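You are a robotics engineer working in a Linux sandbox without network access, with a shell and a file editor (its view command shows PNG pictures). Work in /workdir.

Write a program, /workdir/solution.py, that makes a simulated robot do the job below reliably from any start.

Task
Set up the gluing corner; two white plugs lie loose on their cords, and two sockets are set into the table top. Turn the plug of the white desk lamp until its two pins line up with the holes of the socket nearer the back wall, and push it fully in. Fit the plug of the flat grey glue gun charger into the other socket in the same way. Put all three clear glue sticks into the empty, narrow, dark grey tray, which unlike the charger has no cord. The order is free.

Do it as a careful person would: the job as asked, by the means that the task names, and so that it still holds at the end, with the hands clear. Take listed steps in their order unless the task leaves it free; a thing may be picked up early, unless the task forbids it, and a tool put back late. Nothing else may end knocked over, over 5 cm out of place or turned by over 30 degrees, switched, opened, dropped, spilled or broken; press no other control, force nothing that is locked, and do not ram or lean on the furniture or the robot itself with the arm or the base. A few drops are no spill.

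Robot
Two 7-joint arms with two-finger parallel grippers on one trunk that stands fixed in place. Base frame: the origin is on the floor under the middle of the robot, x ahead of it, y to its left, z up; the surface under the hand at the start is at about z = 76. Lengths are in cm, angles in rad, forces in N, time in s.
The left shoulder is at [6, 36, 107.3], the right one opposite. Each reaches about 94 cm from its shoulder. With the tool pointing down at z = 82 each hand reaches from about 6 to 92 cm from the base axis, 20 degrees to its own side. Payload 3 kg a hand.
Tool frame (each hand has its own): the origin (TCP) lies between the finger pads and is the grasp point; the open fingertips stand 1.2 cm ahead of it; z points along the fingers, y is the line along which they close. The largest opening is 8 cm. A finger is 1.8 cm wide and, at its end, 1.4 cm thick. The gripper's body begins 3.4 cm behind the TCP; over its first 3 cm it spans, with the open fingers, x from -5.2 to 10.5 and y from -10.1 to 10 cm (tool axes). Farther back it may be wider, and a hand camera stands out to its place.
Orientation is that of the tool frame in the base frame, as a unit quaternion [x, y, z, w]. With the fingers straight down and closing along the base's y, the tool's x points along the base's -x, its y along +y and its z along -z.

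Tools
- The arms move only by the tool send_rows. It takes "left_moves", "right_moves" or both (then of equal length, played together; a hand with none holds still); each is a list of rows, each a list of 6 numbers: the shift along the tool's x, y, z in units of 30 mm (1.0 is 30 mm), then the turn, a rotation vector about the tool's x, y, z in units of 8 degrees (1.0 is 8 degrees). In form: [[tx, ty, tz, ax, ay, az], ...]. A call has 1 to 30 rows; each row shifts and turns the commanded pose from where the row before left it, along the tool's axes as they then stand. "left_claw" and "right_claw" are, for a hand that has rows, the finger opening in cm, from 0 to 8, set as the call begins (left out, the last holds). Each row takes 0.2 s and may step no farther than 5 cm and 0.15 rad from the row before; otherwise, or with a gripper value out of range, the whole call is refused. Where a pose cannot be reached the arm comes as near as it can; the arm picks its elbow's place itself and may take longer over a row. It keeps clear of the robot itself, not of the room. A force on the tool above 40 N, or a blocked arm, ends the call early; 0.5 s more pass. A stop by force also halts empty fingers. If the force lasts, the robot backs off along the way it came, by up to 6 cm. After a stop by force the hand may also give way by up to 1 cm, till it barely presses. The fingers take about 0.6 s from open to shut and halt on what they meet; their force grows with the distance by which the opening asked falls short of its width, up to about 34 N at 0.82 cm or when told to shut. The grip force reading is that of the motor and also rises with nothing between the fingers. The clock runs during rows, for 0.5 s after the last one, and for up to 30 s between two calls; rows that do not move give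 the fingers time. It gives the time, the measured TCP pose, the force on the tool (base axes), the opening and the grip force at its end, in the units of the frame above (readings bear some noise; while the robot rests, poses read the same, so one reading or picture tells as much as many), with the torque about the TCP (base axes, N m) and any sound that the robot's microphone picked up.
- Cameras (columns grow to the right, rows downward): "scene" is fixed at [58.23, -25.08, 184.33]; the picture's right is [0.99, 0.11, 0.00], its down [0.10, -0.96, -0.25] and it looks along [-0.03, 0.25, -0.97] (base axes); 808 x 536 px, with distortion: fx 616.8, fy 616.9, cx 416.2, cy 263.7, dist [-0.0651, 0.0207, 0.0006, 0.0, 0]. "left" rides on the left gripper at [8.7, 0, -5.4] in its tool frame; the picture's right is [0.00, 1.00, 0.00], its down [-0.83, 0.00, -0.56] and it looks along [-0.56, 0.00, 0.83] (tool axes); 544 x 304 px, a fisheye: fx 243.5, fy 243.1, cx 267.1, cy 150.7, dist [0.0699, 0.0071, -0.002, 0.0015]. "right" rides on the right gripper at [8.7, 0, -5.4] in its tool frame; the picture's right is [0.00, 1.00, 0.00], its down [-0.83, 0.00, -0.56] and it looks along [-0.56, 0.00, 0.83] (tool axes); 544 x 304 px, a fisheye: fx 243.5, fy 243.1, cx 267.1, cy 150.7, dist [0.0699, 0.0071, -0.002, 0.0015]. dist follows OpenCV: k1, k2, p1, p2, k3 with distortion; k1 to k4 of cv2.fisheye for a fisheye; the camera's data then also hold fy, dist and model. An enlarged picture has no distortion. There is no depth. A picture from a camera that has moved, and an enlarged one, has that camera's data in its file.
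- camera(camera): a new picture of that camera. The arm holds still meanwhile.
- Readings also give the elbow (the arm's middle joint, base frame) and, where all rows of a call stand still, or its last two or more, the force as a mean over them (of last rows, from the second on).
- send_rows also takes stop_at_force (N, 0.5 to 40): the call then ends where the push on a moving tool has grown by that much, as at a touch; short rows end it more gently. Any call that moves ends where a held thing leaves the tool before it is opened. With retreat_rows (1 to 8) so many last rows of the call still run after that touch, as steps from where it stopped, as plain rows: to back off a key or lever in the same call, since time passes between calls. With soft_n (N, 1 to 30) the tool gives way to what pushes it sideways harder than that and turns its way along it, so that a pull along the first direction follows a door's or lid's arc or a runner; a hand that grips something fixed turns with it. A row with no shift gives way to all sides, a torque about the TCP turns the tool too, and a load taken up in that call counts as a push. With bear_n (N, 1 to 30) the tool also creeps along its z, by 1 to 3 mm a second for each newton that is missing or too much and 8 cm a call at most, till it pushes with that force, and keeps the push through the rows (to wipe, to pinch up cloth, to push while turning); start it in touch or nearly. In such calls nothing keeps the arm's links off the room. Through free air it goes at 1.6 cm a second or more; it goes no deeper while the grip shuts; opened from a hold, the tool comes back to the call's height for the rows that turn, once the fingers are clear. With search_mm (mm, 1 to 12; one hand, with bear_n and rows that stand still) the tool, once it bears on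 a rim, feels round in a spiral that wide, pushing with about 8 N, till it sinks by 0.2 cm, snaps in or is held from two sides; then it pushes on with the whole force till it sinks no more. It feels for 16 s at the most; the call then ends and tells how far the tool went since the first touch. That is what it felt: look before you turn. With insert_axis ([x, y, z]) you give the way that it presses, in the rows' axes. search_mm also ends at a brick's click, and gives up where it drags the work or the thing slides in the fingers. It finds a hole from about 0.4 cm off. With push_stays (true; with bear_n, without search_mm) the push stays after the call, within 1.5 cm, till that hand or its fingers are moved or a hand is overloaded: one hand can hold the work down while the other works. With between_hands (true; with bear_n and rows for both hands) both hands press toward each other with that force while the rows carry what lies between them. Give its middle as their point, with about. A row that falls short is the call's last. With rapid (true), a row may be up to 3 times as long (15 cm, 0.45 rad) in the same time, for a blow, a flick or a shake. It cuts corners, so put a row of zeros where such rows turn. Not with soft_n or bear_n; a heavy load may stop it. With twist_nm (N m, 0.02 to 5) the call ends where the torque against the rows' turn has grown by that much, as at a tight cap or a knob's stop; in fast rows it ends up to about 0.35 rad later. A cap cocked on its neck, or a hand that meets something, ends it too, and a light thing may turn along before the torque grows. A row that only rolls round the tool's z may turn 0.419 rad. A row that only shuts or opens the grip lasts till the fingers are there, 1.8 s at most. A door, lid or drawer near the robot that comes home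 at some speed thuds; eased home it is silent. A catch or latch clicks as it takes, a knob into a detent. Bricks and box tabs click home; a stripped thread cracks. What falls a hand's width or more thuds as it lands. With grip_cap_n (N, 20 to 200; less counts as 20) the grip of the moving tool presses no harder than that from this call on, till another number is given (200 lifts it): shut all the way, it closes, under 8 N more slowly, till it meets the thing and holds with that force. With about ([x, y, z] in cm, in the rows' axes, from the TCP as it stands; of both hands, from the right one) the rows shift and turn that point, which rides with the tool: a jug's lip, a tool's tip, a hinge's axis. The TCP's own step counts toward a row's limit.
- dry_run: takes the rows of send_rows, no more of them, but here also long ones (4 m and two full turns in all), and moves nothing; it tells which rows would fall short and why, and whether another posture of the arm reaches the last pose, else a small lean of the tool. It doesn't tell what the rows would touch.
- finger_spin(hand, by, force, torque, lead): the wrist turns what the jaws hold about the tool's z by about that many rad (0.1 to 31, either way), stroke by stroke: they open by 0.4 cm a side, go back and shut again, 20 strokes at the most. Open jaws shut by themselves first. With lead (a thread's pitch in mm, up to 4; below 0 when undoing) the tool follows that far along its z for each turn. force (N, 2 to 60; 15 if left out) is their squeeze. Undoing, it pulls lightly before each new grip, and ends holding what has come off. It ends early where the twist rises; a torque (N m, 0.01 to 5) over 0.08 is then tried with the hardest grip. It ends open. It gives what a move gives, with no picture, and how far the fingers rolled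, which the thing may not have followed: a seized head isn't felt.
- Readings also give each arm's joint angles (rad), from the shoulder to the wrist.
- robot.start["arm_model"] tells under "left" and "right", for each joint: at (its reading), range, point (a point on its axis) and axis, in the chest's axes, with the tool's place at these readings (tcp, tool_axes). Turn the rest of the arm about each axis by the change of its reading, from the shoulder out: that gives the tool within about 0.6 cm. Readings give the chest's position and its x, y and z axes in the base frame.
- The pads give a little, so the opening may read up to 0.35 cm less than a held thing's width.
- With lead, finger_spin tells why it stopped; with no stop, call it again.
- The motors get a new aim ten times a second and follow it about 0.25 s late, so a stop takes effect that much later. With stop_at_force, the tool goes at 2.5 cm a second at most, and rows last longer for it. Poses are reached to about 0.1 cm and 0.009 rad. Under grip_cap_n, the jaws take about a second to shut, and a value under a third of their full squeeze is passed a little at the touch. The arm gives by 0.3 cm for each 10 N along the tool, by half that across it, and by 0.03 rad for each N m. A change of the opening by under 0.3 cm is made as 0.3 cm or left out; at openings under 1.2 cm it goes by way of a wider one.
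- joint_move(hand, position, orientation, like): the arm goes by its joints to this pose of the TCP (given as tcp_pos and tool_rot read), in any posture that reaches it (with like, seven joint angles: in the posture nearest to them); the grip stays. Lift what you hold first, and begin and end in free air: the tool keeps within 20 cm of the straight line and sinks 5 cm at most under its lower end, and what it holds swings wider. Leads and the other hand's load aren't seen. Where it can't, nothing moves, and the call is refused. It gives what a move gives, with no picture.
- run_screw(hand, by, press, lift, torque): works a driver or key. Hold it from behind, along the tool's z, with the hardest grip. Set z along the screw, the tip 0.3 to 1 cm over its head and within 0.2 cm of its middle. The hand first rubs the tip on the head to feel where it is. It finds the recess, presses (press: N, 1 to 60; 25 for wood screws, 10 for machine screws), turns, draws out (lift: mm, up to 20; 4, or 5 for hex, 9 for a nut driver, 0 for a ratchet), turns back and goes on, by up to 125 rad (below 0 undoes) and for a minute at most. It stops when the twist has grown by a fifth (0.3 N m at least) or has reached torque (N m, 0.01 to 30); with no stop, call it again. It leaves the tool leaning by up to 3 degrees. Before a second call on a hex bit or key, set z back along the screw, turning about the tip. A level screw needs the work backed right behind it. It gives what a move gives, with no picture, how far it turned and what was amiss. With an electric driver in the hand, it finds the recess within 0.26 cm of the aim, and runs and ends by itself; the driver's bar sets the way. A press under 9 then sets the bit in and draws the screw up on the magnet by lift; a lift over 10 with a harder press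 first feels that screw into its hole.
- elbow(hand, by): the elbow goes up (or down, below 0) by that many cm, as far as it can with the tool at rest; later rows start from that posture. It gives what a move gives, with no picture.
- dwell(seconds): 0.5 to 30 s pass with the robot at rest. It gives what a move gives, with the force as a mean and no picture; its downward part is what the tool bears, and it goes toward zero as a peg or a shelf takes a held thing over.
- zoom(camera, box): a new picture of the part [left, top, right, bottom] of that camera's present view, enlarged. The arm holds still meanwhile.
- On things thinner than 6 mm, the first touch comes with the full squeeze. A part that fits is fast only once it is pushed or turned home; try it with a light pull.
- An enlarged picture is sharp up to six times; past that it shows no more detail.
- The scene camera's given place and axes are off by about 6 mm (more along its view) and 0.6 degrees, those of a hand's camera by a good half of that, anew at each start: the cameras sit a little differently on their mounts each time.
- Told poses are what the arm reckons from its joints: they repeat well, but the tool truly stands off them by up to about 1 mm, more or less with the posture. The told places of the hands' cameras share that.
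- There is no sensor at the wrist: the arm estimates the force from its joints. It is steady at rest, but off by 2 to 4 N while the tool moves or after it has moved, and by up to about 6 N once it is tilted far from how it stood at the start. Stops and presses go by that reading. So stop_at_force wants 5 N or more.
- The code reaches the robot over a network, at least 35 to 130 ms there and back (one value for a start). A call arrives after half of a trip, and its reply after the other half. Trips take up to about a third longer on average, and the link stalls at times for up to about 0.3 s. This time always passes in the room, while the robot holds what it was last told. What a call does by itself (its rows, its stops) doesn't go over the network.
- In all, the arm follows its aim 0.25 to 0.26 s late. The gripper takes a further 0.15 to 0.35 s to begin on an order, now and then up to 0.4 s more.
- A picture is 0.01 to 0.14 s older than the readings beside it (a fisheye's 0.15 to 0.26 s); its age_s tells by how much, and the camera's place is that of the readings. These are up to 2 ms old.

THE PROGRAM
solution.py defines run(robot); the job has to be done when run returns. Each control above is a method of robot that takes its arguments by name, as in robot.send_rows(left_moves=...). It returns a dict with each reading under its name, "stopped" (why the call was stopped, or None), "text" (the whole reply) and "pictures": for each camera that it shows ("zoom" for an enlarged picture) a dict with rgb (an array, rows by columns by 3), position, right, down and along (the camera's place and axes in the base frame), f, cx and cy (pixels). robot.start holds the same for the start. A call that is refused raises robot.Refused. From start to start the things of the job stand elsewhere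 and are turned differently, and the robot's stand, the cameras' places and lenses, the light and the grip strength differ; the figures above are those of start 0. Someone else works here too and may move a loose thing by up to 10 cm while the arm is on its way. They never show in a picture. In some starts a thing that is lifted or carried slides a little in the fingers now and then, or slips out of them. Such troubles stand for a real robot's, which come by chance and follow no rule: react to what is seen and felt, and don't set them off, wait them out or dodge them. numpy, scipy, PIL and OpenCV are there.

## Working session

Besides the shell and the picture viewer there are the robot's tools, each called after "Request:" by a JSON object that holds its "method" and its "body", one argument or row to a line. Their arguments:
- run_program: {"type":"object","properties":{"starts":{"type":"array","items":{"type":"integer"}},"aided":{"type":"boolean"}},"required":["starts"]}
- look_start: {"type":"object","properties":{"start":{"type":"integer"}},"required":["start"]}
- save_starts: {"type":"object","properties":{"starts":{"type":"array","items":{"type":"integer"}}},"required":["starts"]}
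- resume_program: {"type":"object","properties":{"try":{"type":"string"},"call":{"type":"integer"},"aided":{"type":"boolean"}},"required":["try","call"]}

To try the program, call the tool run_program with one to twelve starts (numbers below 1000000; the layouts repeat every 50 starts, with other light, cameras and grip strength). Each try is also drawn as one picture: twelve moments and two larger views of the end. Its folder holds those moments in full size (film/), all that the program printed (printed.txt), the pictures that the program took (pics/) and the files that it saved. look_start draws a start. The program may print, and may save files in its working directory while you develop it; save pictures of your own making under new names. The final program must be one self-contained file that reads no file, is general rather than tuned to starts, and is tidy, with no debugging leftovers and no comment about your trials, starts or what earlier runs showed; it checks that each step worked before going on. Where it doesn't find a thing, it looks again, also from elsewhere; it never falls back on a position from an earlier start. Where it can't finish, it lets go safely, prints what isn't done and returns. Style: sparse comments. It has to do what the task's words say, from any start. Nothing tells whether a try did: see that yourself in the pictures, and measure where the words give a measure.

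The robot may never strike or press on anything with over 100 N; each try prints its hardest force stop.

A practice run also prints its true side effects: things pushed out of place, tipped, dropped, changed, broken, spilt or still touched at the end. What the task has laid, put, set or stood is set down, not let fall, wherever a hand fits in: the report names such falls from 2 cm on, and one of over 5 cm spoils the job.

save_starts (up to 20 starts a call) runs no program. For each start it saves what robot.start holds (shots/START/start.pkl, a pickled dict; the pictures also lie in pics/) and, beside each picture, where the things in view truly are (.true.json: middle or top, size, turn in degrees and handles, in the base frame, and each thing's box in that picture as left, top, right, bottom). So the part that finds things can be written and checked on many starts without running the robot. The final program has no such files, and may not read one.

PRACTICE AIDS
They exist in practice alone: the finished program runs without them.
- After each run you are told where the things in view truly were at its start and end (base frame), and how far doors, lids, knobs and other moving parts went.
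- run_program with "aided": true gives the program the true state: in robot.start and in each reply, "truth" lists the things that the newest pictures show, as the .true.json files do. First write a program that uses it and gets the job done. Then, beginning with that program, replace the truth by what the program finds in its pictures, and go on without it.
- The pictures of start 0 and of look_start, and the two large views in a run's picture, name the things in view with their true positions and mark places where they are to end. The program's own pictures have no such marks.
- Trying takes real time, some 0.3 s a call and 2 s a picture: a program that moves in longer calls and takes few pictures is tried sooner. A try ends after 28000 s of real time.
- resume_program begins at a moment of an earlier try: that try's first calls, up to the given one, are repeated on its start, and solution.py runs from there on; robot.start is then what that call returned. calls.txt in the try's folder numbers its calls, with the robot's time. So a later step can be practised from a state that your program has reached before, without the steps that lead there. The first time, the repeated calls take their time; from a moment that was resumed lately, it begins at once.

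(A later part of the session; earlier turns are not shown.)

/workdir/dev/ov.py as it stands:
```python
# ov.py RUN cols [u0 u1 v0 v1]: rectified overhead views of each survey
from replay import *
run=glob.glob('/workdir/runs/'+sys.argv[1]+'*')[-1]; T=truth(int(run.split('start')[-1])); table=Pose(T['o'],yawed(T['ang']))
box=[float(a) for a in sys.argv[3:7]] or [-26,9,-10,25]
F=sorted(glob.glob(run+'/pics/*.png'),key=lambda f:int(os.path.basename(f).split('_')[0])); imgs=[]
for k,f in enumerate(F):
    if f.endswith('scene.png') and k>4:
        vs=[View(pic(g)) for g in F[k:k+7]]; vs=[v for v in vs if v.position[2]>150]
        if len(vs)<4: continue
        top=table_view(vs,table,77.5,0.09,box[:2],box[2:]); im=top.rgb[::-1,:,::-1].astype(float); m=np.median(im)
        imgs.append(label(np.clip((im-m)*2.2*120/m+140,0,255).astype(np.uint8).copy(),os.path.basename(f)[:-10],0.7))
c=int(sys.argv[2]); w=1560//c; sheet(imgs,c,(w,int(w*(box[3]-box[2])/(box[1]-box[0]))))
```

Request:
{"method": "run_program", "body": {
  "starts": [726,727,728,729,730,731,732,733,734,735,736,737]
}}

```text
start 726: the program ran to its end; ended at 293 s after 150 calls; force stops 0; side effects: none; picture: runs/090_start726/film.png
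truly, at the start (base frame, cm): glue gun charger plug middle [77.3, -26.7, 78.1], turned 153.0 degrees; socket middle [72.6, -23.4, 75.8], turned -130.0 degrees; craft lamp plug middle [90.0, -23.7, 78.1], turned -125.0 degrees; socket middle [87.6, -35.9, 75.8], turned -130.0 degrees; hot glue stick middle [78.8, 30.0, 76.3], turned -112.0 degrees; glue stick tray top [56.3, 15.5, 76.2], turned -112.0 degrees; hot glue stick middle [50.5, 23.5, 76.3], turned -100.0 degrees; hot glue stick middle [63.2, 32.6, 76.3], turned 55.0 degrees; glue stick tray middle [56.3, 15.5, 76.9], turned -112.0 degrees; glue gun charger cord middle [79.2, -17.8, 78.3]; spray paint button middle [71.7, -52.6, 104.4], slid to -0.0 (shut 0.0, open 0.2); silver spray paint middle [71.7, -52.6, 95.8], turned -130.0 degrees; polishing cloth middle [47.7, -49.8, 88.3], its own corners [[46.2, -31.5, 88.3], [29.9, -50.4, 88.3], [48.9, -67.1, 88.3], [65.1, -48.2, 88.4]], 100% lying open; craft lamp cord middle [89.1, -22.6, 77.1]; glue gun charger middle [86.8, -8.9, 77.1], turned -119.0 degrees; spray bottle trigger middle [64.3, -59.9, 110.5], turned to -0.0 degrees (shut 0.0, open 20.0)
truly, at the end (base frame, cm): glue gun charger plug middle [72.6, -23.4, 77.2], turned 50.0 degrees; socket middle [72.6, -23.4, 75.8], turned -130.0 degrees; craft lamp plug middle [87.6, -35.9, 77.2], turned -130.0 degrees; socket middle [87.6, -35.9, 75.8], turned -130.0 degrees; hot glue stick middle [54.2, 16.2, 76.5], turned -112.0 degrees; glue stick tray top [56.4, 15.4, 76.2], turned -112.0 degrees; hot glue stick middle [57.3, 15.2, 76.6], turned -111.0 degrees; hot glue stick middle [55.2, 16.0, 76.6], turned 68.0 degrees; polishing cloth middle [47.7, -49.8, 88.3], its own corners [[46.2,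 -31.5, 88.3], [29.9, -50.4, 88.3], [48.9, -67.1, 88.3], [65.1, -48.2, 88.4]], 100% lying open; spray bottle trigger middle [64.3, -59.9, 110.5], turned to -0.0 degrees (shut 0.0, open 20.0); spray bottle middle [62.0, -62.8, 101.5], turned -130.0 degrees; acrylic ice crystal middle [50.3, -77.1, 104.5], turned -166.0 degrees; thread spool middle [50.4, -77.1, 98.6], turned 30.0 degrees; spray paint button middle [71.7, -52.6, 104.4], slid to -0.0 (shut 0.0, open 0.2); second left findings cabinet drawer middle [52.6, -78.9, 105.5], slid to 0.0 (shut 0.0, open 12.5); silver spray paint middle [71.7, -52.6, 95.8], turned -130.0 degrees
truly, parts that move: spray paint button slides from 0 (shut) to 2 (open) mm: -0 at the start, -0 to -0 on the way, -0 at the end; spray bottle trigger turns from 0 (shut) to 20 (open) degrees: -0 at the start, -0 to -0 on the way, -0 at the end; top craft chest drawer slides from 0 (shut) to 343 (open) mm: 0 at the start, 0 to 0 on the way, 0 at the end; lamp key slides from 0 (shut) to 2 (open) mm: -0 at the start, -0 to -0 on the way, -0 at the end; second left findings cabinet drawer slides from 0 (shut) to 125 (open) mm: 0 at the start, 0 to 0 on the way, 0 at the end

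start 727: the program ran to its end; ended at 354 s after 184 calls; force stops 0; side effects: none; picture: runs/090_start727/film.png
truly, at the start (base frame, cm): glue gun charger plug middle [80.9, -38.3, 78.1], turned 48.0 degrees; socket middle [74.3, -31.4, 75.8], turned -96.0 degrees; craft lamp plug middle [79.6, -21.7, 78.1], turned 106.0 degrees; socket middle [93.7, -33.5, 75.8], turned -96.0 degrees; hot glue stick middle [33.2, 10.9, 76.3], turned -4.0 degrees; glue stick tray top [41.9, -9.0, 76.2], turned -20.0 degrees; hot glue stick middle [51.6, -26.4, 76.3], turned -134.0 degrees; hot glue stick middle [29.7, -9.5, 76.3], turned -59.0 degrees; glue stick tray middle [41.9, -9.0, 76.9], turned -20.0 degrees; glue gun charger middle [72.9, -52.7, 89.4], turned 52.0 degrees; silicone glue mat middle [62.7, 12.7, 76.1], turned -94.0 degrees; polishing cloth middle [68.1, -66.8, 88.3], its own corners [[57.1, -52.3, 88.3], [53.6, -76.9, 88.3], [78.5, -80.8, 88.3], [81.6, -56.0, 88.4]], 100% lying open; glue gun charger cord middle [81.3, -44.6, 83.0]; spray paint button middle [89.7, -56.2, 104.4], slid to -0.0 (shut 0.0, open 0.2); glue gun switch middle [44.9, 39.9, 89.1], slid to 0.0 (shut 0.0, open 0.7); silver spray paint middle [89.7, -56.2, 95.8], turned -96.0 degrees
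truly, at the end (base frame, cm): glue gun charger plug middle [74.3, -31.4, 77.2], turned 84.0 degrees; socket middle [74.3, -31.4, 75.8], turned -96.0 degrees; craft lamp plug middle [93.7, -33.5, 77.2], turned 84.0 degrees; socket middle [93.7, -33.5, 75.8], turned -96.0 degrees; hot glue stick middle [42.0, -8.9, 76.6], turned -20.0 degrees; glue stick tray top [42.0, -8.8, 76.2], turned -21.0 degrees; hot glue stick middle [41.5, -10.2, 76.6], turned 160.0 degrees; hot glue stick middle [41.1, -10.9, 76.5], turned -21.0 degrees; glue gun switch middle [44.9, 39.9, 89.1], slid to 0.0 (shut 0.0, open 0.7); cordless glue gun middle [44.5, 36.1, 82.4], turned -96.0 degrees; glue gun charger middle [73.5, -47.6, 89.1], turned 73.0 degrees; polishing cloth middle [68.1, -66.8, 88.3], its own corners [[57.1, -52.3, 88.3], [53.6, -76.9, 88.3], [78.5, -80.8, 88.3], [81.6, -56.0, 88.4]], 100% lying open; jewelled butterfly candle holder middle [67.7, 47.1, 77.8], turned 148.0 degrees; large rhinestone sheet middle [67.4, 56.9, 76.0], turned -79.0 degrees; tweezers middle [64.5, 65.2, 76.5], turned 1.0 degrees; tweezers leg middle [63.9, 65.7, 76.4], turned to -0.0 degrees (shut 0.0, open 4.0)
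truly, parts that move: spray paint button slides from 0 (shut) to 2 (open) mm: -0 at the start, -0 to -0 on the way, -0 at the end; glue gun switch slides from 0 (shut) to 7 (open) mm: 0 at the start, 0 to 0 on the way, 0 at the end; lamp key slides from 0 (shut) to 2 (open) mm: -0 at the start, -0 to -0 on the way, -0 at the end; tweezers leg turns from 0 (shut) to 4 (open) degrees: -0 at the start, -0 to -0 on the way, -0 at the end; glue gun trigger slides from 0 (shut) to 8 (open) mm: -0 at the start, -0 to -0 on the way, -0 at the end
Setback (lamp): the thing slipped out

start 728: the program ran to its end; ended at 493 s after 220 calls; force stops 0; side effects: none; picture: runs/090_start728/film.png
truly, at the start (base frame, cm): glue gun charger plug middle [60.6, -2.3, 78.1], turned -146.0 degrees; socket middle [75.0, -34.4, 75.8], turned -130.0 degrees; craft lamp plug middle [92.3, -17.2, 78.1], turned -22.0 degrees; socket middle [89.9, -46.9, 75.8], turned -130.0 degrees; hot glue stick middle [71.1, 27.0, 76.3], turned -173.0 degrees; glue stick tray top [67.5, 7.3, 76.2], turned 15.0 degrees; hot glue stick middle [49.3, -0.8, 76.3], turned 36.0 degrees; hot glue stick middle [58.8, 23.1, 76.3], turned 78.0 degrees; glue stick tray middle [67.5, 7.3, 76.9], turned 15.0 degrees; glue gun charger cord middle [55.0, -1.8, 78.6]; glue gun charger middle [51.1, -15.0, 77.0], turned 61.0 degrees; spray paint button middle [73.9, -63.6, 104.4], slid to -0.0 (shut 0.0, open 0.2); silver spray paint middle [73.9, -63.6, 95.8], turned -130.0 degrees; polishing cloth middle [49.9, -60.6, 88.3], its own corners [[48.5, -42.3, 88.3], [32.1, -61.1, 88.3], [51.0, -77.9, 88.3], [67.4, -59.1, 88.4]], 100% lying open; craft lamp cord middle [92.0, -28.1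, 77.2]; silicone glue mat middle [89.9, 8.7, 76.1], turned -128.0 degrees
truly, at the end (base frame, cm): glue gun charger plug middle [75.0, -34.4, 77.2], turned 50.0 degrees; socket middle [75.0, -34.4, 75.8], turned -130.0 degrees; craft lamp plug middle [89.9, -46.9, 77.2], turned -130.0 degrees; socket middle [89.9, -46.9, 75.8], turned -130.0 degrees; hot glue stick middle [67.8, 7.3, 76.6], turned -164.0 degrees; glue stick tray top [67.4, 8.0, 76.2], turned 16.0 degrees; hot glue stick middle [67.1, 9.4, 76.6], turned 16.0 degrees; hot glue stick middle [67.2, 10.3, 76.5], turned 16.0 degrees; polishing cloth middle [49.9, -60.6, 88.3], its own corners [[48.5, -42.3, 88.3], [32.1, -61.1, 88.3], [51.0, -77.9, 88.3], [67.4, -59.1, 88.4]], 100% lying open; spray bottle middle [64.2, -73.6, 101.5], turned -130.0 degrees; spray paint button middle [73.9, -63.6, 104.4], slid to -0.0 (shut 0.0, open 0.2); silver spray paint middle [73.9, -63.6, 95.8], turned -130.0 degrees; top craft chest drawer middle [39.3, -76.2, 74.9], slid to 0.0 (shut 0.0, open 34.3); thread spool middle [52.5, -87.9, 98.6], turned 30.0 degrees; second left findings cabinet drawer middle [54.6, -89.8, 105.5], slid to 0.0 (shut 0.0, open 12.5); thread spool middle [52.5, -87.9, 91.3], turned -130.0 degrees
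truly, parts that move: spray paint button slides from 0 (shut) to 2 (open) mm: -0 at the start, -0 to -0 on the way, -0 at the end; lamp key slides from 0 (shut) to 2 (open) mm: -0 at the start, -0 to -0 on the way, -0 at the end; top craft chest drawer slides from 0 (shut) to 343 (open) mm: 0 at the start, 0 to 0 on the way, 0 at the end; glue gun trigger slides from 0 (shut) to 8 (open) mm: -0 at the start, -0 to -0 on the way, -0 at the end; lamp arm turns from -60 (shut) to 60 (open) degrees: -60 at the start, -60 to -60 on the way, -60 at the end; second left findings cabinet drawer slides from 0 (shut) to 125 (open) mm: 0 at the start, 0 to 0 on the way, 0 at the end

start 729: the program ran to its end; ended at 420 s after 203 calls; force stops 0; side effects: none; picture: runs/090_start729/film.png
truly, at the start (base frame, cm): glue gun charger plug middle [79.2, -16.0, 78.1], turned -77.0 degrees; socket middle [76.4, -22.4, 75.8], turned -88.0 degrees; craft lamp plug middle [88.3, -10.4, 78.1], turned -13.0 degrees; socket middle [95.9, -21.8, 75.8], turned -88.0 degrees; hot glue stick middle [35.4, 21.3, 76.3], turned -103.0 degrees; glue stick tray top [43.6, -4.8, 76.2], turned 172.0 degrees; hot glue stick middle [29.6, -24.5, 76.3], turned 66.0 degrees; hot glue stick middle [34.1, 7.3, 76.3], turned -21.0 degrees; silicone glue mat middle [58.8, 19.6, 76.1], turned -86.0 degrees; glue gun charger middle [62.9, -4.8, 77.0], turned -88.0 degrees; glue gun charger cord middle [70.2, -14.7, 77.2]; glue stick tray middle [43.6, -4.8, 76.9], turned 172.0 degrees; lamp arm middle [85.8, 24.5, 117.2], turned to -60.0 degrees (shut -60.0, open 60.0); polishing cloth middle [75.2, -58.6, 88.3], its own corners [[62.0, -46.0, 88.3], [62.4, -70.9, 88.3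], [87.6, -70.8, 88.3], [87.2, -45.9, 88.4]], 100% lying open; lamp key middle [87.3, 2.9, 78.0], slid to -0.0 (shut 0.0, open 0.2); spray paint button middle [95.1, -44.9, 104.4], slid to -0.0 (shut 0.0, open 0.2)
truly, at the end (base frame, cm): glue gun charger plug middle [76.4, -22.4, 77.2], turned -88.0 degrees; socket middle [76.4, -22.4, 75.8], turned -88.0 degrees; craft lamp plug middle [95.9, -21.8, 77.2], turned 92.0 degrees; socket middle [95.9, -21.8, 75.8], turned -88.0 degrees; hot glue stick middle [43.5, -4.9, 76.6], turned 170.0 degrees; glue stick tray top [43.7, -4.5, 76.2], turned 173.0 degrees; hot glue stick middle [43.6, -5.7, 76.6], turned -10.0 degrees; hot glue stick middle [44.0, -3.9, 76.6], turned -10.0 degrees; glue gun trigger middle [37.4, 42.0, 83.6], slid to -0.0 (shut 0.0, open 0.8); cordless glue gun middle [37.4, 40.2, 82.4], turned -88.0 degrees; three-stone rhinestone strip middle [51.4, 59.1, 76.1], turned -142.0 degrees; jewelled butterfly candle holder middle [58.9, 54.4, 77.8], turned 156.0 degrees; four-stone rhinestone strip middle [53.9, 61.9, 76.1], turned 108.0 degrees; four-stone rhinestone strip middle [54.4, 62.3, 76.1], turned 109.0 degrees; three-stone rhinestone strip middle [53.3, 63.7, 76.1], turned 114.0 degrees; four-stone rhinestone strip middle [54.9, 62.4, 76.1], turned 107.0 degrees
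truly, parts that move: lamp arm turns from -60 (shut) to 60 (open) degrees: -60 at the start, -60 to -60 on the way, -60 at the end; lamp key slides from 0 (shut) to 2 (open) mm: -0 at the start, -0 to -0 on the way, -0 at the end; spray paint button slides from 0 (shut) to 2 (open) mm: -0 at the start, -0 to -0 on the way, -0 at the end; glue gun trigger slides from 0 (shut) to 8 (open) mm: -0 at the start, -0 to -0 on the way, -0 at the end; glue gun switch slides from 0 (shut) to 7 (open) mm: 0 at the start, 0 to 0 on the way, 0 at the end

start 730: the program ran to its end; ended at 327 s after 151 calls; force stops 0; side effects: none; picture: runs/090_start730/film.png
truly, at the start (base frame, cm): glue gun charger plug middle [57.5, -24.0, 78.1], turned 150.0 degrees; socket middle [74.5, -19.5, 75.8], turned -94.0 degrees; craft lamp plug middle [85.4, -8.2, 78.1], turned -25.0 degrees; socket middle [93.9, -20.8, 75.8], turned -94.0 degrees; hot glue stick middle [31.2, 6.4, 76.3], turned -157.0 degrees; glue stick tray top [44.5, 4.1, 76.2], turned -162.0 degrees; hot glue stick middle [38.8, -22.2, 76.3], turned 40.0 degrees; hot glue stick middle [36.2, 16.5, 76.3], turned -55.0 degrees; silicone glue mat middle [60.9, 24.0, 76.1], turned -91.0 degrees; glue gun charger cord middle [62.3, -14.9, 77.3]; lamp arm middle [88.3, 26.3, 117.2], turned to -60.0 degrees (shut -60.0, open 60.0); glue gun charger middle [62.7, -0.7, 77.0], turned -94.0 degrees; polishing cloth middle [69.8, -55.5, 88.3], its own corners [[57.8, -41.6, 88.3], [55.8, -66.4, 88.3], [80.9, -68.8, 88.3], [83.0, -43.9, 88.4]], 100% lying open; glue stick tray middle [44.5, 4.1, 76.9], turned -162.0 degrees; spray paint button middle [90.9, -43.7, 104.4], slid to -0.0 (shut 0.0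, open 0.2); silver spray paint middle [90.9, -43.7, 95.8], turned -94.0 degrees
truly, at the end (base frame, cm): glue gun charger plug middle [74.5, -19.5, 77.2], turned -94.0 degrees; socket middle [74.5, -19.5, 75.8], turned -94.0 degrees; craft lamp plug middle [93.9, -20.8, 77.2], turned -94.0 degrees; socket middle [93.9, -20.8, 75.8], turned -94.0 degrees; hot glue stick middle [44.7, 3.8, 76.6], turned -161.0 degrees; glue stick tray top [44.6, 4.0, 76.2], turned -164.0 degrees; hot glue stick middle [45.3, 1.9, 76.6], turned 17.0 degrees; hot glue stick middle [43.9, 6.1, 76.6], turned 18.0 degrees; glue gun trigger middle [41.8, 48.4, 83.6], slid to -0.0 (shut 0.0, open 0.8); cordless glue gun middle [41.7, 46.5, 82.4], turned -94.0 degrees; polishing cloth middle [69.8, -55.5, 88.3], its own corners [[57.8, -41.6, 88.3], [55.8, -66.4, 88.3], [80.9, -68.8, 88.3], [83.0, -43.9, 88.4]], 100% lying open; three-stone rhinestone strip middle [57.4, 64.0, 76.1], turned -148.0 degrees; jewelled butterfly candle holder middle [64.4, 58.6, 77.8], turned 150.0 degrees; four-stone rhinestone strip middle [60.1, 66.6, 76.1], turned 102.0 degrees; four-stone rhinestone strip middle [60.7, 66.9, 76.1], turned 104.0 degrees; three-stone rhinestone strip middle [59.7, 68.4, 76.1], turned 108.0 degrees
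truly, parts that move: lamp arm turns from -60 (shut) to 60 (open) degrees: -60 at the start, -60 to -60 on the way, -60 at the end; spray paint button slides from 0 (shut) to 2 (open) mm: -0 at the start, -0 to -0 on the way, -0 at the end; lamp key slides from 0 (shut) to 2 (open) mm: -0 at the start, -0 to -0 on the way, -0 at the end; glue gun trigger slides from 0 (shut) to 8 (open) mm: -0 at the start, -0 to -0 on the way, -0 at the end; glue gun switch slides from 0 (shut) to 7 (open) mm: 0 at the start, 0 to 0 on the way, 0 at the end

start 731: the program ran to its end; ended at 332 s after 170 calls; force stops 0; side effects: none; picture: runs/090_start731/film.png
truly, at the start (base frame, cm): glue gun charger plug middle [49.2, -24.8, 78.1], turned 140.0 degrees; socket middle [74.9, -27.8, 75.8], turned -94.0 degrees; craft lamp plug middle [79.4, 1.1, 78.1], turned 53.0 degrees; socket middle [94.3, -29.2, 75.8], turned -94.0 degrees; hot glue stick middle [32.1, 15.5, 76.3], turned 68.0 degrees; glue stick tray top [43.5, -7.5, 76.2], turned -33.0 degrees; hot glue stick middle [37.7, -17.9, 76.3], turned 26.0 degrees; hot glue stick middle [27.0, 1.1, 76.3], turned -37.0 degrees; glue gun charger cord middle [57.9, -20.0, 77.5]; glue stick tray middle [43.5, -7.5, 76.9], turned -33.0 degrees; silicone glue mat middle [61.7, 15.9, 76.1], turned -92.0 degrees; glue gun charger middle [63.2, -8.9, 77.0], turned -94.0 degrees; polishing cloth middle [69.9, -63.7, 88.3], its own corners [[58.1, -49.7, 88.3], [55.8, -74.6, 88.3], [80.9, -77.1, 88.3], [83.2, -52.3, 88.4]], 100% lying open; glue gun switch middle [42.9, 42.3, 89.1], slid to 0.0 (shut 0.0, open 0.7); glue gun trigger middle [42.8, 40.4, 83.6], slid to -0.0 (shut 0.0, open 0.8); cordless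 glue gun middle [42.6, 38.5, 82.4], turned -94.0 degrees
truly, at the end (base frame, cm): glue gun charger plug middle [74.9, -27.8, 77.2], turned -94.0 degrees; socket middle [74.9, -27.8, 75.8], turned -94.0 degrees; craft lamp plug middle [94.3, -29.2, 77.2], turned 86.0 degrees; socket middle [94.3, -29.2, 75.8], turned -94.0 degrees; hot glue stick middle [42.0, -9.8, 76.6], turned 147.0 degrees; glue stick tray top [43.2, -7.9, 76.2], turned -33.0 degrees; hot glue stick middle [43.2, -7.9, 76.5], turned -35.0 degrees; hot glue stick middle [43.8, -7.1, 76.6], turned -35.0 degrees; glue gun switch middle [42.9, 42.3, 89.1], slid to 0.0 (shut 0.0, open 0.7); glue gun trigger middle [42.8, 40.4, 83.6], slid to -0.0 (shut 0.0, open 0.8); cordless glue gun middle [42.6, 38.5, 82.4], turned -94.0 degrees; jewelled butterfly candle holder middle [65.5, 50.4, 77.8], turned 150.0 degrees; polishing cloth middle [69.9, -63.7, 88.3], its own corners [[58.1, -49.7, 88.3], [55.8, -74.6, 88.3], [80.9, -77.1, 88.3], [83.2, -52.3, 88.4]], 100% lying open; large rhinestone sheet middle [64.8, 60.2, 76.0], turned -77.0 degrees; tweezers middle [61.6, 68.4, 76.5], turned 3.0 degrees; tweezers leg middle [60.9, 68.8, 76.4], turned to -0.0 degrees (shut 0.0, open 4.0)
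truly, parts that move: glue gun switch slides from 0 (shut) to 7 (open) mm: 0 at the start, 0 to 0 on the way, 0 at the end; glue gun trigger slides from 0 (shut) to 8 (open) mm: -0 at the start, -0 to -0 on the way, -0 at the end; spray paint button slides from 0 (shut) to 2 (open) mm: -0 at the start, -0 to -0 on the way, -0 at the end; lamp key slides from 0 (shut) to 2 (open) mm: -0 at the start, -0 to -0 on the way, -0 at the end; tweezers leg turns from 0 (shut) to 4 (open) degrees: -0 at the start, -0 to -0 on the way, -0 at the end

start 732: the program ran to its end; ended at 973 s after 415 calls; force stops 0; side effects: none; picture: runs/090_start732/film.png
truly, at the start (base frame, cm): glue gun charger plug middle [84.4, -9.8, 78.1], turned 56.0 degrees; socket middle [73.9, -15.4, 75.8], turned -92.0 degrees; craft lamp plug middle [97.4, -6.0, 78.1], turned -68.0 degrees; socket middle [93.4, -16.0, 75.8], turned -92.0 degrees; hot glue stick middle [40.2, 8.0, 76.3], turned 5.0 degrees; glue stick tray top [29.7, 20.7, 76.2], turned -110.0 degrees; hot glue stick middle [46.2, -6.8, 76.3], turned -5.0 degrees; hot glue stick middle [38.9, 24.9, 76.3], turned -92.0 degrees; silicone glue mat middle [58.8, 27.6, 76.1], turned -89.0 degrees; glue gun switch middle [38.8, 53.1, 89.1], slid to 0.0 (shut 0.0, open 0.7); glue stick tray middle [29.7, 20.7, 76.9], turned -110.0 degrees; cordless glue gun middle [38.7, 49.3, 82.4], turned -92.0 degrees; polishing cloth middle [70.6, -51.5, 88.3], its own corners [[58.2, -38.1, 88.3], [57.1, -63.0, 88.3], [82.3, -64.4, 88.3], [83.4, -39.5, 88.4]], 100% lying open; glue gun charger middle [72.9, -1.7, 77.0], turned -36.0 degrees; lamp arm middle [86.0, 30.9, 117.2], turned to -60.0 degrees (shut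 -60.0, open 60.0); glue gun charger cord middle [84.4, -10.6, 77.2]
truly, at the end (base frame, cm): glue gun charger plug middle [73.9, -15.4, 77.2], turned -91.0 degrees; socket middle [73.9, -15.4, 75.8], turned -92.0 degrees; craft lamp plug middle [93.4, -16.0, 77.2], turned -92.0 degrees; socket middle [93.4, -16.0, 75.8], turned -92.0 degrees; hot glue stick middle [29.9, 20.8, 76.6], turned 70.0 degrees; glue stick tray top [29.8, 20.7, 76.2], turned -111.0 degrees; hot glue stick middle [27.6, 21.5, 76.5], turned 69.0 degrees; hot glue stick middle [28.2, 21.2, 76.6], turned -111.0 degrees; glue gun switch middle [38.8, 53.1, 89.1], slid to 0.0 (shut 0.0, open 0.7); cordless glue gun middle [38.7, 49.3, 82.4], turned -92.0 degrees; polishing cloth middle [70.6, -51.5, 88.3], its own corners [[58.2, -38.1, 88.3], [57.1, -63.0, 88.3], [82.3, -64.4, 88.3], [83.4, -39.5, 88.4]], 100% lying open; jewelled butterfly candle holder middle [61.0, 62.2, 77.8], turned 152.0 degrees; silicone glue mat middle [58.8, 27.6, 76.1], turned -89.0 degrees; glue stick tray middle [29.8, 20.7, 76.9], turned -111.0 degrees; large rhinestone sheet middle [59.8, 72.0, 76.0], turned -74.0 degrees
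truly, parts that move: glue gun switch slides from 0 (shut) to 7 (open) mm: 0 at the start, 0 to 0 on the way, 0 at the end; lamp arm turns from -60 (shut) to 60 (open) degrees: -60 at the start, -60 to -60 on the way, -60 at the end; lamp key slides from 0 (shut) to 2 (open) mm: -0 at the start, -0 to -0 on the way, -0 at the end
Setback (lamp): the cord cannot be reached

start 733: the program ran to its end; ended at 383 s after 190 calls; force stops 0; side effects: none; picture: runs/090_start733/film.png
truly, at the start (base frame, cm): glue gun charger plug middle [51.5, -36.3, 78.1], turned -44.0 degrees; socket middle [74.1, -34.2, 75.8], turned -91.0 degrees; craft lamp plug middle [75.3, -9.0, 78.1], turned -23.0 degrees; socket middle [93.6, -34.4, 75.8], turned -91.0 degrees; hot glue stick middle [30.8, 21.3, 76.3], turned 74.0 degrees; glue stick tray top [28.8, -0.6, 76.2], turned -88.0 degrees; hot glue stick middle [37.9, -38.5, 76.3], turned -147.0 degrees; hot glue stick middle [44.5, -6.1, 76.3], turned 79.0 degrees; glue gun charger cord middle [51.8, -36.4, 77.1]; silicone glue mat middle [58.2, 8.5, 76.1], turned -88.0 degrees; glue gun charger middle [59.0, -24.2, 77.0], turned -124.0 degrees; glue gun switch middle [37.8, 33.8, 89.1], slid to 0.0 (shut 0.0, open 0.7); glue stick tray middle [28.8, -0.6, 76.9], turned -88.0 degrees; cordless glue gun middle [37.7, 30.0, 82.4], turned -91.0 degrees; lamp arm middle [85.4, 12.4, 117.2], turned to -60.0 degrees (shut -60.0, open 60.0); polishing cloth middle [71.5, -70.3, 88.3], its own corners [[58.8, -57.1, 88.3], [58.1, -82.0, 88.3], [83.4, -83.0, 88.3], [84.0, -58.0, 88.4]], 100% lying open
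truly, at the end (base frame, cm): glue gun charger plug middle [74.1, -34.2, 77.2], turned 89.0 degrees; socket middle [74.1, -34.2, 75.8], turned -91.0 degrees; craft lamp plug middle [93.6, -34.4, 77.2], turned 90.0 degrees; socket middle [93.6, -34.4, 75.8], turned -91.0 degrees; hot glue stick middle [30.1, -0.7, 76.6], turned 91.0 degrees; glue stick tray top [28.6, -0.7, 76.2], turned -88.0 degrees; hot glue stick middle [26.3, -0.8, 76.5], turned -88.0 degrees; hot glue stick middle [27.2, -0.6, 76.6], turned 92.0 degrees; glue gun switch middle [37.8, 33.8, 89.1], slid to 0.0 (shut 0.0, open 0.7); cordless glue gun middle [37.7, 30.0, 82.4], turned -91.0 degrees; jewelled butterfly candle holder middle [59.8, 43.3, 77.8], turned 153.0 degrees; tweezers middle [54.8, 61.0, 76.5], turned 6.0 degrees; tweezers leg middle [54.1, 61.4, 76.4], turned to -0.0 degrees (shut 0.0, open 4.0); large rhinestone sheet middle [58.5, 53.0, 76.0], turned -73.0 degrees; wax gem picker middle [56.1, 64.5, 76.3], turned -5.0 degrees; seven-stone rhinestone strip middle [51.1, 72.2, 76.1], turned -87.0 degrees
truly, parts that move: glue gun switch slides from 0 (shut) to 7 (open) mm: 0 at the start, 0 to 0 on the way, 0 at the end; lamp arm turns from -60 (shut) to 60 (open) degrees: -60 at the start, -60 to -60 on the way, -60 at the end; spray paint button slides from 0 (shut) to 2 (open) mm: -0 at the start, -0 to -0 on the way, -0 at the end; lamp key slides from 0 (shut) to 2 (open) mm: -0 at the start, -0 to -0 on the way, -0 at the end; tweezers leg turns from 0 (shut) to 4 (open) degrees: -0 at the start, -0 to -0 on the way, -0 at the end; glue gun trigger slides from 0 (shut) to 8 (open) mm: -0 at the start, -0 to -0 on the way, -0 at the end
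Setback (lamp): the thing slipped out

start 734: the program ran to its end; ended at 312 s after 165 calls; force stops 0; side effects: none; picture: runs/090_start734/film.png
truly, at the start (base frame, cm): glue gun charger plug middle [64.9, -13.7, 78.1], turned 101.0 degrees; socket middle [78.8, -27.0, 75.8], turned -136.0 degrees; craft lamp plug middle [84.0, -22.2, 78.1], turned 157.0 degrees; socket middle [92.3, -41.1, 75.8], turned -136.0 degrees; hot glue stick middle [88.5, 41.6, 76.3], turned -131.0 degrees; glue stick tray top [72.6, 8.0, 76.2], turned 154.0 degrees; hot glue stick middle [55.2, -4.2, 76.3], turned 89.0 degrees; hot glue stick middle [70.5, 24.9, 76.3], turned -96.0 degrees; glue gun charger cord middle [73.8, -13.5, 77.3]; spray paint button middle [74.6, -55.9, 104.4], slid to -0.0 (shut 0.0, open 0.2); polishing cloth middle [51.1, -50.3, 88.3], its own corners [[51.7, -32.0, 88.3], [33.4, -48.9, 88.3], [50.3, -67.7, 88.3], [68.6, -50.7, 88.4]], 100% lying open; silver spray paint middle [74.6, -55.9, 95.8], turned -136.0 degrees; glue stick tray middle [72.6, 8.0, 76.9], turned 154.0 degrees; spray bottle trigger middle [66.5, -62.3, 110.5], turned to -0.0 degrees (shut 0.0, open 20.0); glue gun charger middle [82.9, -5.2, 77.0], turned -136.0 degrees; craft lamp cord middle [93.0, -22.6, 77.0]
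truly, at the end (base frame, cm): glue gun charger plug middle [78.8, -27.0, 77.2], turned -136.0 degrees; socket middle [78.8, -27.0, 75.8], turned -136.0 degrees; craft lamp plug middle [92.3, -41.1, 77.3], turned -136.0 degrees; socket middle [92.3, -41.1, 75.8], turned -136.0 degrees; hot glue stick middle [72.1, 4.9, 76.5], turned 155.0 degrees; glue stick tray top [72.3, 7.3, 76.2], turned 155.0 degrees; hot glue stick middle [72.2, 7.6, 76.5], turned 156.0 degrees; hot glue stick middle [71.8, 6.1, 76.6], turned -26.0 degrees; polishing cloth middle [51.1, -50.3, 88.3], its own corners [[51.7, -32.0, 88.3], [33.4, -48.9, 88.3], [50.3, -67.7, 88.3], [68.6, -50.7, 88.4]], 100% lying open; spray bottle middle [63.8, -64.9, 101.5], turned -136.0 degrees; spray bottle trigger middle [66.5, -62.3, 110.5], turned to -0.0 degrees (shut 0.0, open 20.0); acrylic ice crystal middle [50.5, -77.8, 104.5], turned -172.0 degrees; thread spool middle [50.7, -77.8, 98.6], turned 24.0 degrees; second left findings cabinet drawer middle [52.6, -79.9, 105.5], slid to 0.0 (shut 0.0, open 12.5); thread spool middle [50.7, -77.8, 91.3], turned -136.0 degrees; third left findings cabinet drawer middle [52.6, -79.9, 98.2], slid to 0.0 (shut 0.0, open 12.5)
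truly, parts that move: spray paint button slides from 0 (shut) to 2 (open) mm: -0 at the start, -0 to -0 on the way, -0 at the end; spray bottle trigger turns from 0 (shut) to 20 (open) degrees: -0 at the start, -0 to -0 on the way, -0 at the end; lamp key slides from 0 (shut) to 2 (open) mm: -0 at the start, -0 to -0 on the way, -0 at the end; third left findings cabinet drawer slides from 0 (shut) to 125 (open) mm: 0 at the start, 0 to 0 on the way, 0 at the end; top craft chest drawer slides from 0 (shut) to 343 (open) mm: 0 at the start, 0 to 0 on the way, 0 at the end; bottom left findings cabinet drawer slides from 0 (shut) to 125 (open) mm: 0 at the start, 0 to 0 on the way, 0 at the end; glue gun trigger slides from 0 (shut) to 8 (open) mm: -0 at the start, -0 to -0 on the way, -0 at the end; second left findings cabinet drawer slides from 0 (shut) to 125 (open) mm: 0 at the start, 0 to 0 on the way, 0 at the end

start 735: the program ran to its end; ended at 331 s after 170 calls; force stops 0; side effects: gun dock tipped; picture: runs/090_start735/film.png
truly, at the start (base frame, cm): glue gun charger plug middle [45.9, -17.4, 78.1], turned -97.0 degrees; socket middle [67.3, -34.1, 75.8], turned -131.0 degrees; craft lamp plug middle [89.8, -38.8, 78.1], turned -53.0 degrees; socket middle [81.9, -47.0, 75.8], turned -131.0 degrees; hot glue stick middle [67.1, 33.0, 76.3], turned -11.0 degrees; glue stick tray top [60.0, 1.6, 76.2], turned 80.0 degrees; hot glue stick middle [33.6, -9.0, 76.3], turned 11.0 degrees; hot glue stick middle [47.2, 18.5, 76.3], turned -81.0 degrees; glue gun charger cord middle [45.1, -18.0, 77.4]; glue gun charger middle [57.8, -25.5, 77.0], turned 150.0 degrees; glue stick tray middle [60.0, 1.6, 76.9], turned 80.0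 degrees; polishing cloth middle [41.6, -59.7, 88.3], its own corners [[40.6, -41.4, 88.3], [23.8, -59.9, 88.3], [42.3, -77.1, 88.3], [59.1, -58.6, 88.4]], 100% lying open; spray paint button middle [65.6, -63.3, 104.4], slid to -0.0 (shut 0.0, open 0.2); silicone glue mat middle [83.1, 8.6, 76.1], turned -129.0 degrees; silver spray paint middle [65.6, -63.3, 95.8], turned -131.0 degrees; glue gun switch middle [84.2, 41.1, 89.1], slid to 0.0 (shut 0.0, open 0.7)
truly, at the end (base frame, cm): glue gun charger plug middle [67.3, -34.1, 77.2], turned 49.0 degrees; socket middle [67.3, -34.1, 75.8], turned -131.0 degrees; craft lamp plug middle [81.9, -47.0, 77.2], turned -132.0 degrees; socket middle [81.9, -47.0, 75.8], turned -131.0 degrees; hot glue stick middle [59.1, 1.3, 76.6], turned -99.0 degrees; glue stick tray top [60.2, 1.5, 76.2], turned 80.0 degrees; hot glue stick middle [58.2, 2.0, 76.6], turned 78.0 degrees; hot glue stick middle [60.1, 1.5, 76.6], turned -101.0 degrees; polishing cloth middle [41.6, -59.7, 88.3], its own corners [[40.6, -41.4, 88.3], [23.8, -59.9, 88.3], [42.3, -77.1, 88.3], [59.1, -58.6, 88.4]], 100% lying open; spray bottle trigger middle [58.0, -70.4, 110.5], turned to -0.0 degrees (shut 0.0, open 20.0); spray paint button middle [65.6, -63.3, 104.4], slid to -0.0 (shut 0.0, open 0.2); spray bottle middle [55.6, -73.1, 101.5], turned -131.0 degrees; silver spray paint middle [65.6, -63.3, 95.8], turned -131.0 degrees; glue gun charger middle [59.3, -35.2, 79.1], turned -77.0 degrees; glue gun charger cord middle [65.9, -42.2, 79.0]; acrylic ice crystal middle [43.4, -87.1, 104.5], turned -167.0 degrees
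truly, parts that move: spray paint button slides from 0 (shut) to 2 (open) mm: -0 at the start, -0 to -0 on the way, -0 at the end; glue gun switch slides from 0 (shut) to 7 (open) mm: 0 at the start, 0 to 0 on the way, 0 at the end; lamp key slides from 0 (shut) to 2 (open) mm: -0 at the start, -0 to -0 on the way, -0 at the end; spray bottle trigger turns from 0 (shut) to 20 (open) degrees: -0 at the start, -0 to -0 on the way, -0 at the end; second left findings cabinet drawer slides from 0 (shut) to 125 (open) mm: 0 at the start, 0 to 0 on the way, 0 at the end; glue gun trigger slides from 0 (shut) to 8 (open) mm: -0 at the start, -0 to -0 on the way, -0 at the end

start 736: the program ran to its end; ended at 302 s after 163 calls; force stops 1, the hardest at 61 N; side effects: none; picture: runs/090_start736/film.png
truly, at the start (base frame, cm): glue gun charger plug middle [75.3, -9.7, 78.1], turned -119.0 degrees; socket middle [71.1, -25.4, 75.8], turned -92.0 degrees; craft lamp plug middle [78.0, -23.0, 78.1], turned -97.0 degrees; socket middle [90.5, -26.0, 75.8], turned -92.0 degrees; hot glue stick middle [25.2, 23.7, 76.3], turned -5.0 degrees; glue stick tray top [24.3, 9.5, 76.2], turned -12.0 degrees; hot glue stick middle [28.9, -4.0, 76.3], turned 120.0 degrees; hot glue stick middle [40.3, 3.6, 76.3], turned -2.0 degrees; silicone glue mat middle [56.0, 17.7, 76.1], turned -89.0 degrees; lamp arm middle [83.3, 20.9, 117.2], turned to -60.0 degrees (shut -60.0, open 60.0); plain butterfly candle holder middle [85.4, 19.2, 81.4], turned -100.0 degrees; short candle glass middle [81.0, 38.9, 79.2], turned -92.0 degrees; polishing cloth middle [67.7, -61.5, 88.3], its own corners [[55.2, -48.0, 88.3], [54.1, -72.9, 88.3], [79.3, -74.4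, 88.3], [80.4, -49.5, 88.4]], 100% lying open; glue gun switch middle [36.1, 43.3, 89.1], slid to 0.0 (shut 0.0, open 0.7); jewelled butterfly candle holder middle [58.3, 52.3, 77.8], turned 152.0 degrees; cordless glue gun middle [36.0, 39.5, 82.4], turned -92.0 degrees
truly, at the end (base frame, cm): glue gun charger plug middle [71.1, -25.4, 77.2], turned -92.0 degrees; socket middle [71.1, -25.4, 75.8], turned -92.0 degrees; craft lamp plug middle [90.5, -26.0, 77.2], turned -91.0 degrees; socket middle [90.5, -26.0, 75.8], turned -92.0 degrees; hot glue stick middle [24.4, 8.2, 76.6], turned -11.0 degrees; glue stick tray top [24.3, 9.5, 76.2], turned -12.0 degrees; hot glue stick middle [24.7, 10.7, 76.6], turned 171.0 degrees; hot glue stick middle [23.9, 9.5, 76.6], turned -10.0 degrees; glue gun switch middle [36.1, 43.3, 89.1], slid to 0.0 (shut 0.0, open 0.7); glue gun trigger middle [36.0, 41.3, 83.6], slid to -0.0 (shut 0.0, open 0.8); cordless glue gun middle [36.0, 39.5, 82.4], turned -92.0 degrees; three-stone rhinestone strip middle [51.0, 57.5, 76.1], turned -146.0 degrees; jewelled butterfly candle holder middle [58.3, 52.3, 77.8], turned 152.0 degrees; four-stone rhinestone strip middle [54.2, 58.2, 76.1], turned 104.0 degrees; four-stone rhinestone strip middle [54.7, 58.4, 76.1], turned 102.0 degrees; four-stone rhinestone strip middle [53.7, 60.2, 76.1], turned 104.0 degrees
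truly, parts that move: lamp arm turns from -60 (shut) to 60 (open) degrees: -60 at the start, -60 to -60 on the way, -60 at the end; glue gun switch slides from 0 (shut) to 7 (open) mm: 0 at the start, 0 to 0 on the way, 0 at the end; spray paint button slides from 0 (shut) to 2 (open) mm: -0 at the start, -0 to -0 on the way, -0 at the end; glue gun trigger slides from 0 (shut) to 8 (open) mm: -0 at the start, -0 to -0 on the way, -0 at the end; lamp key slides from 0 (shut) to 2 (open) mm: -0 at the start, -0 to -0 on the way, -0 at the end

start 737: the program ran to its end; ended at 297 s after 154 calls; force stops 0; side effects: none; picture: runs/090_start737/film.png
truly, at the start (base frame, cm): glue gun charger plug middle [83.4, -13.7, 78.1], turned -163.0 degrees; socket middle [73.2, -24.8, 75.8], turned -131.0 degrees; craft lamp plug middle [83.2, -31.4, 78.1], turned -108.0 degrees; socket middle [88.0, -37.5, 75.8], turned -131.0 degrees; hot glue stick middle [58.7, 36.5, 76.3], turned -112.0 degrees; glue stick tray top [52.8, 20.0, 76.2], turned 144.0 degrees; hot glue stick middle [38.9, 10.4, 76.3], turned 4.0 degrees; hot glue stick middle [53.6, 26.9, 76.3], turned -37.0 degrees; glue stick tray middle [52.8, 20.0, 76.9], turned 144.0 degrees; polishing cloth middle [47.9, -50.8, 88.3], its own corners [[46.6, -32.5, 88.3], [30.1, -51.2, 88.3], [48.8, -68.1, 88.3], [65.3, -49.5, 88.4]], 100% lying open; glue gun charger middle [64.2, -0.8, 77.0], turned -44.0 degrees; spray paint button middle [71.9, -54.0, 104.4], slid to -0.0 (shut 0.0, open 0.2); silver spray paint middle [71.9, -54.0, 95.8], turned -131.0 degrees; spray bottle trigger middle [64.4, -61.2, 110.5], turned to -0.0 degrees (shut 0.0, open 20.0); spray bottle middle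 [62.0, -64.0, 101.5], turned -131.0 degrees; glue gun charger cord middle [76.8, -6.4, 77.1]
truly, at the end (base frame, cm): glue gun charger plug middle [73.2, -24.8, 77.2], turned -131.0 degrees; socket middle [73.2, -24.8, 75.8], turned -131.0 degrees; craft lamp plug middle [88.0, -37.5, 77.2], turned -130.0 degrees; socket middle [88.0, -37.5, 75.8], turned -131.0 degrees; hot glue stick middle [53.7, 21.3, 76.6], turned -36.0 degrees; glue stick tray top [52.8, 20.0, 76.2], turned 144.0 degrees; hot glue stick middle [53.0, 20.2, 76.6], turned -36.0 degrees; hot glue stick middle [51.3, 18.9, 76.6], turned -36.0 degrees; polishing cloth middle [47.9, -50.8, 88.3], its own corners [[46.6, -32.5, 88.3], [30.1, -51.2, 88.3], [48.8, -68.1, 88.3], [65.3, -49.5, 88.4]], 100% lying open; spray bottle trigger middle [64.4, -61.2, 110.5], turned to -0.0 degrees (shut 0.0, open 20.0); spray bottle middle [62.0, -64.0, 101.5], turned -131.0 degrees; spray paint button middle [71.9, -54.0, 104.4], slid to -0.0 (shut 0.0, open 0.2); thread spool middle [50.2, -78.2, 98.6], turned 29.0 degrees; silver spray paint middle [71.9, -54.0, 95.8], turned -131.0 degrees; second left findings cabinet drawer middle [52.4, -80.0, 105.5], slid to 0.0 (shut 0.0, open 12.5); thread spool middle [50.2, -78.2, 91.3], turned -131.0 degrees
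truly, parts that move: spray paint button slides from 0 (shut) to 2 (open) mm: -0 at the start, -0 to -0 on the way, -0 at the end; spray bottle trigger turns from 0 (shut) to 20 (open) degrees: -0 at the start, -0 to -0 on the way, -0 at the end; third left findings cabinet drawer slides from 0 (shut) to 125 (open) mm: 0 at the start, 0 to 0 on the way, 0 at the end; top craft chest drawer slides from 0 (shut) to 343 (open) mm: 0 at the start, 0 to 0 on the way, 0 at the end; bottom left findings cabinet drawer slides from 0 (shut) to 125 (open) mm: 0 at the start, 0 to 0 on the way, 0 at the end; lamp key slides from 0 (shut) to 2 (open) mm: -0 at the start, -0 to -0 on the way, -0 at the end; second left findings cabinet drawer slides from 0 (shut) to 125 (open) mm: 0 at the start, 0 to 0 on the way, 0 at the end
```

```bash
cd /workdir && cp -r src dev/src_bak_090 && cd dev && python3 ov.py 090_start735 3 -52 9 -18 25; cd ..; ls runs/090_start735/pics/*.png | xargs -n1 basename | tr '\n' ' ' | sed 's/.png//g'
```

```text
000_left 000_right 000_scene 001_scene 002_zoom 004_zoom 005_zoom 006_zoom 007_right 012_scene 013_zoom 014_zoom 015_zoom 016_zoom 017_zoom 018_zoom 019_zoom 020_zoom 024_zoom 025_zoom 031_zoom 034_zoom 036_zoom 046_zoom 053_zoom 055_zoom 057_zoom 067_zoom 074_zoom 076_zoom 078_zoom 087_scene 088_zoom 089_zoom 090_zoom 091_zoom 092_zoom 093_zoom 094_zoom 095_zoom 098_zoom 103_zoom 105_zoom 109_zoom 110_zoom 112_zoom 124_zoom 144_zoom 146_scene 147_zoom 148_zoom 149_zoom 150_zoom 151_zoom 152_zoom 153_zoom 154_zoom 156_zoom 158_zoom 163_zoom 165_zoom 169_zoom 170_zoom 172_zoom 183_zoom 188_scene 189_zoom 190_zoom 191_zoom 192_zoom 193_zoom 194_zoom 195_zoom 196_zoom 198_zoom 
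```

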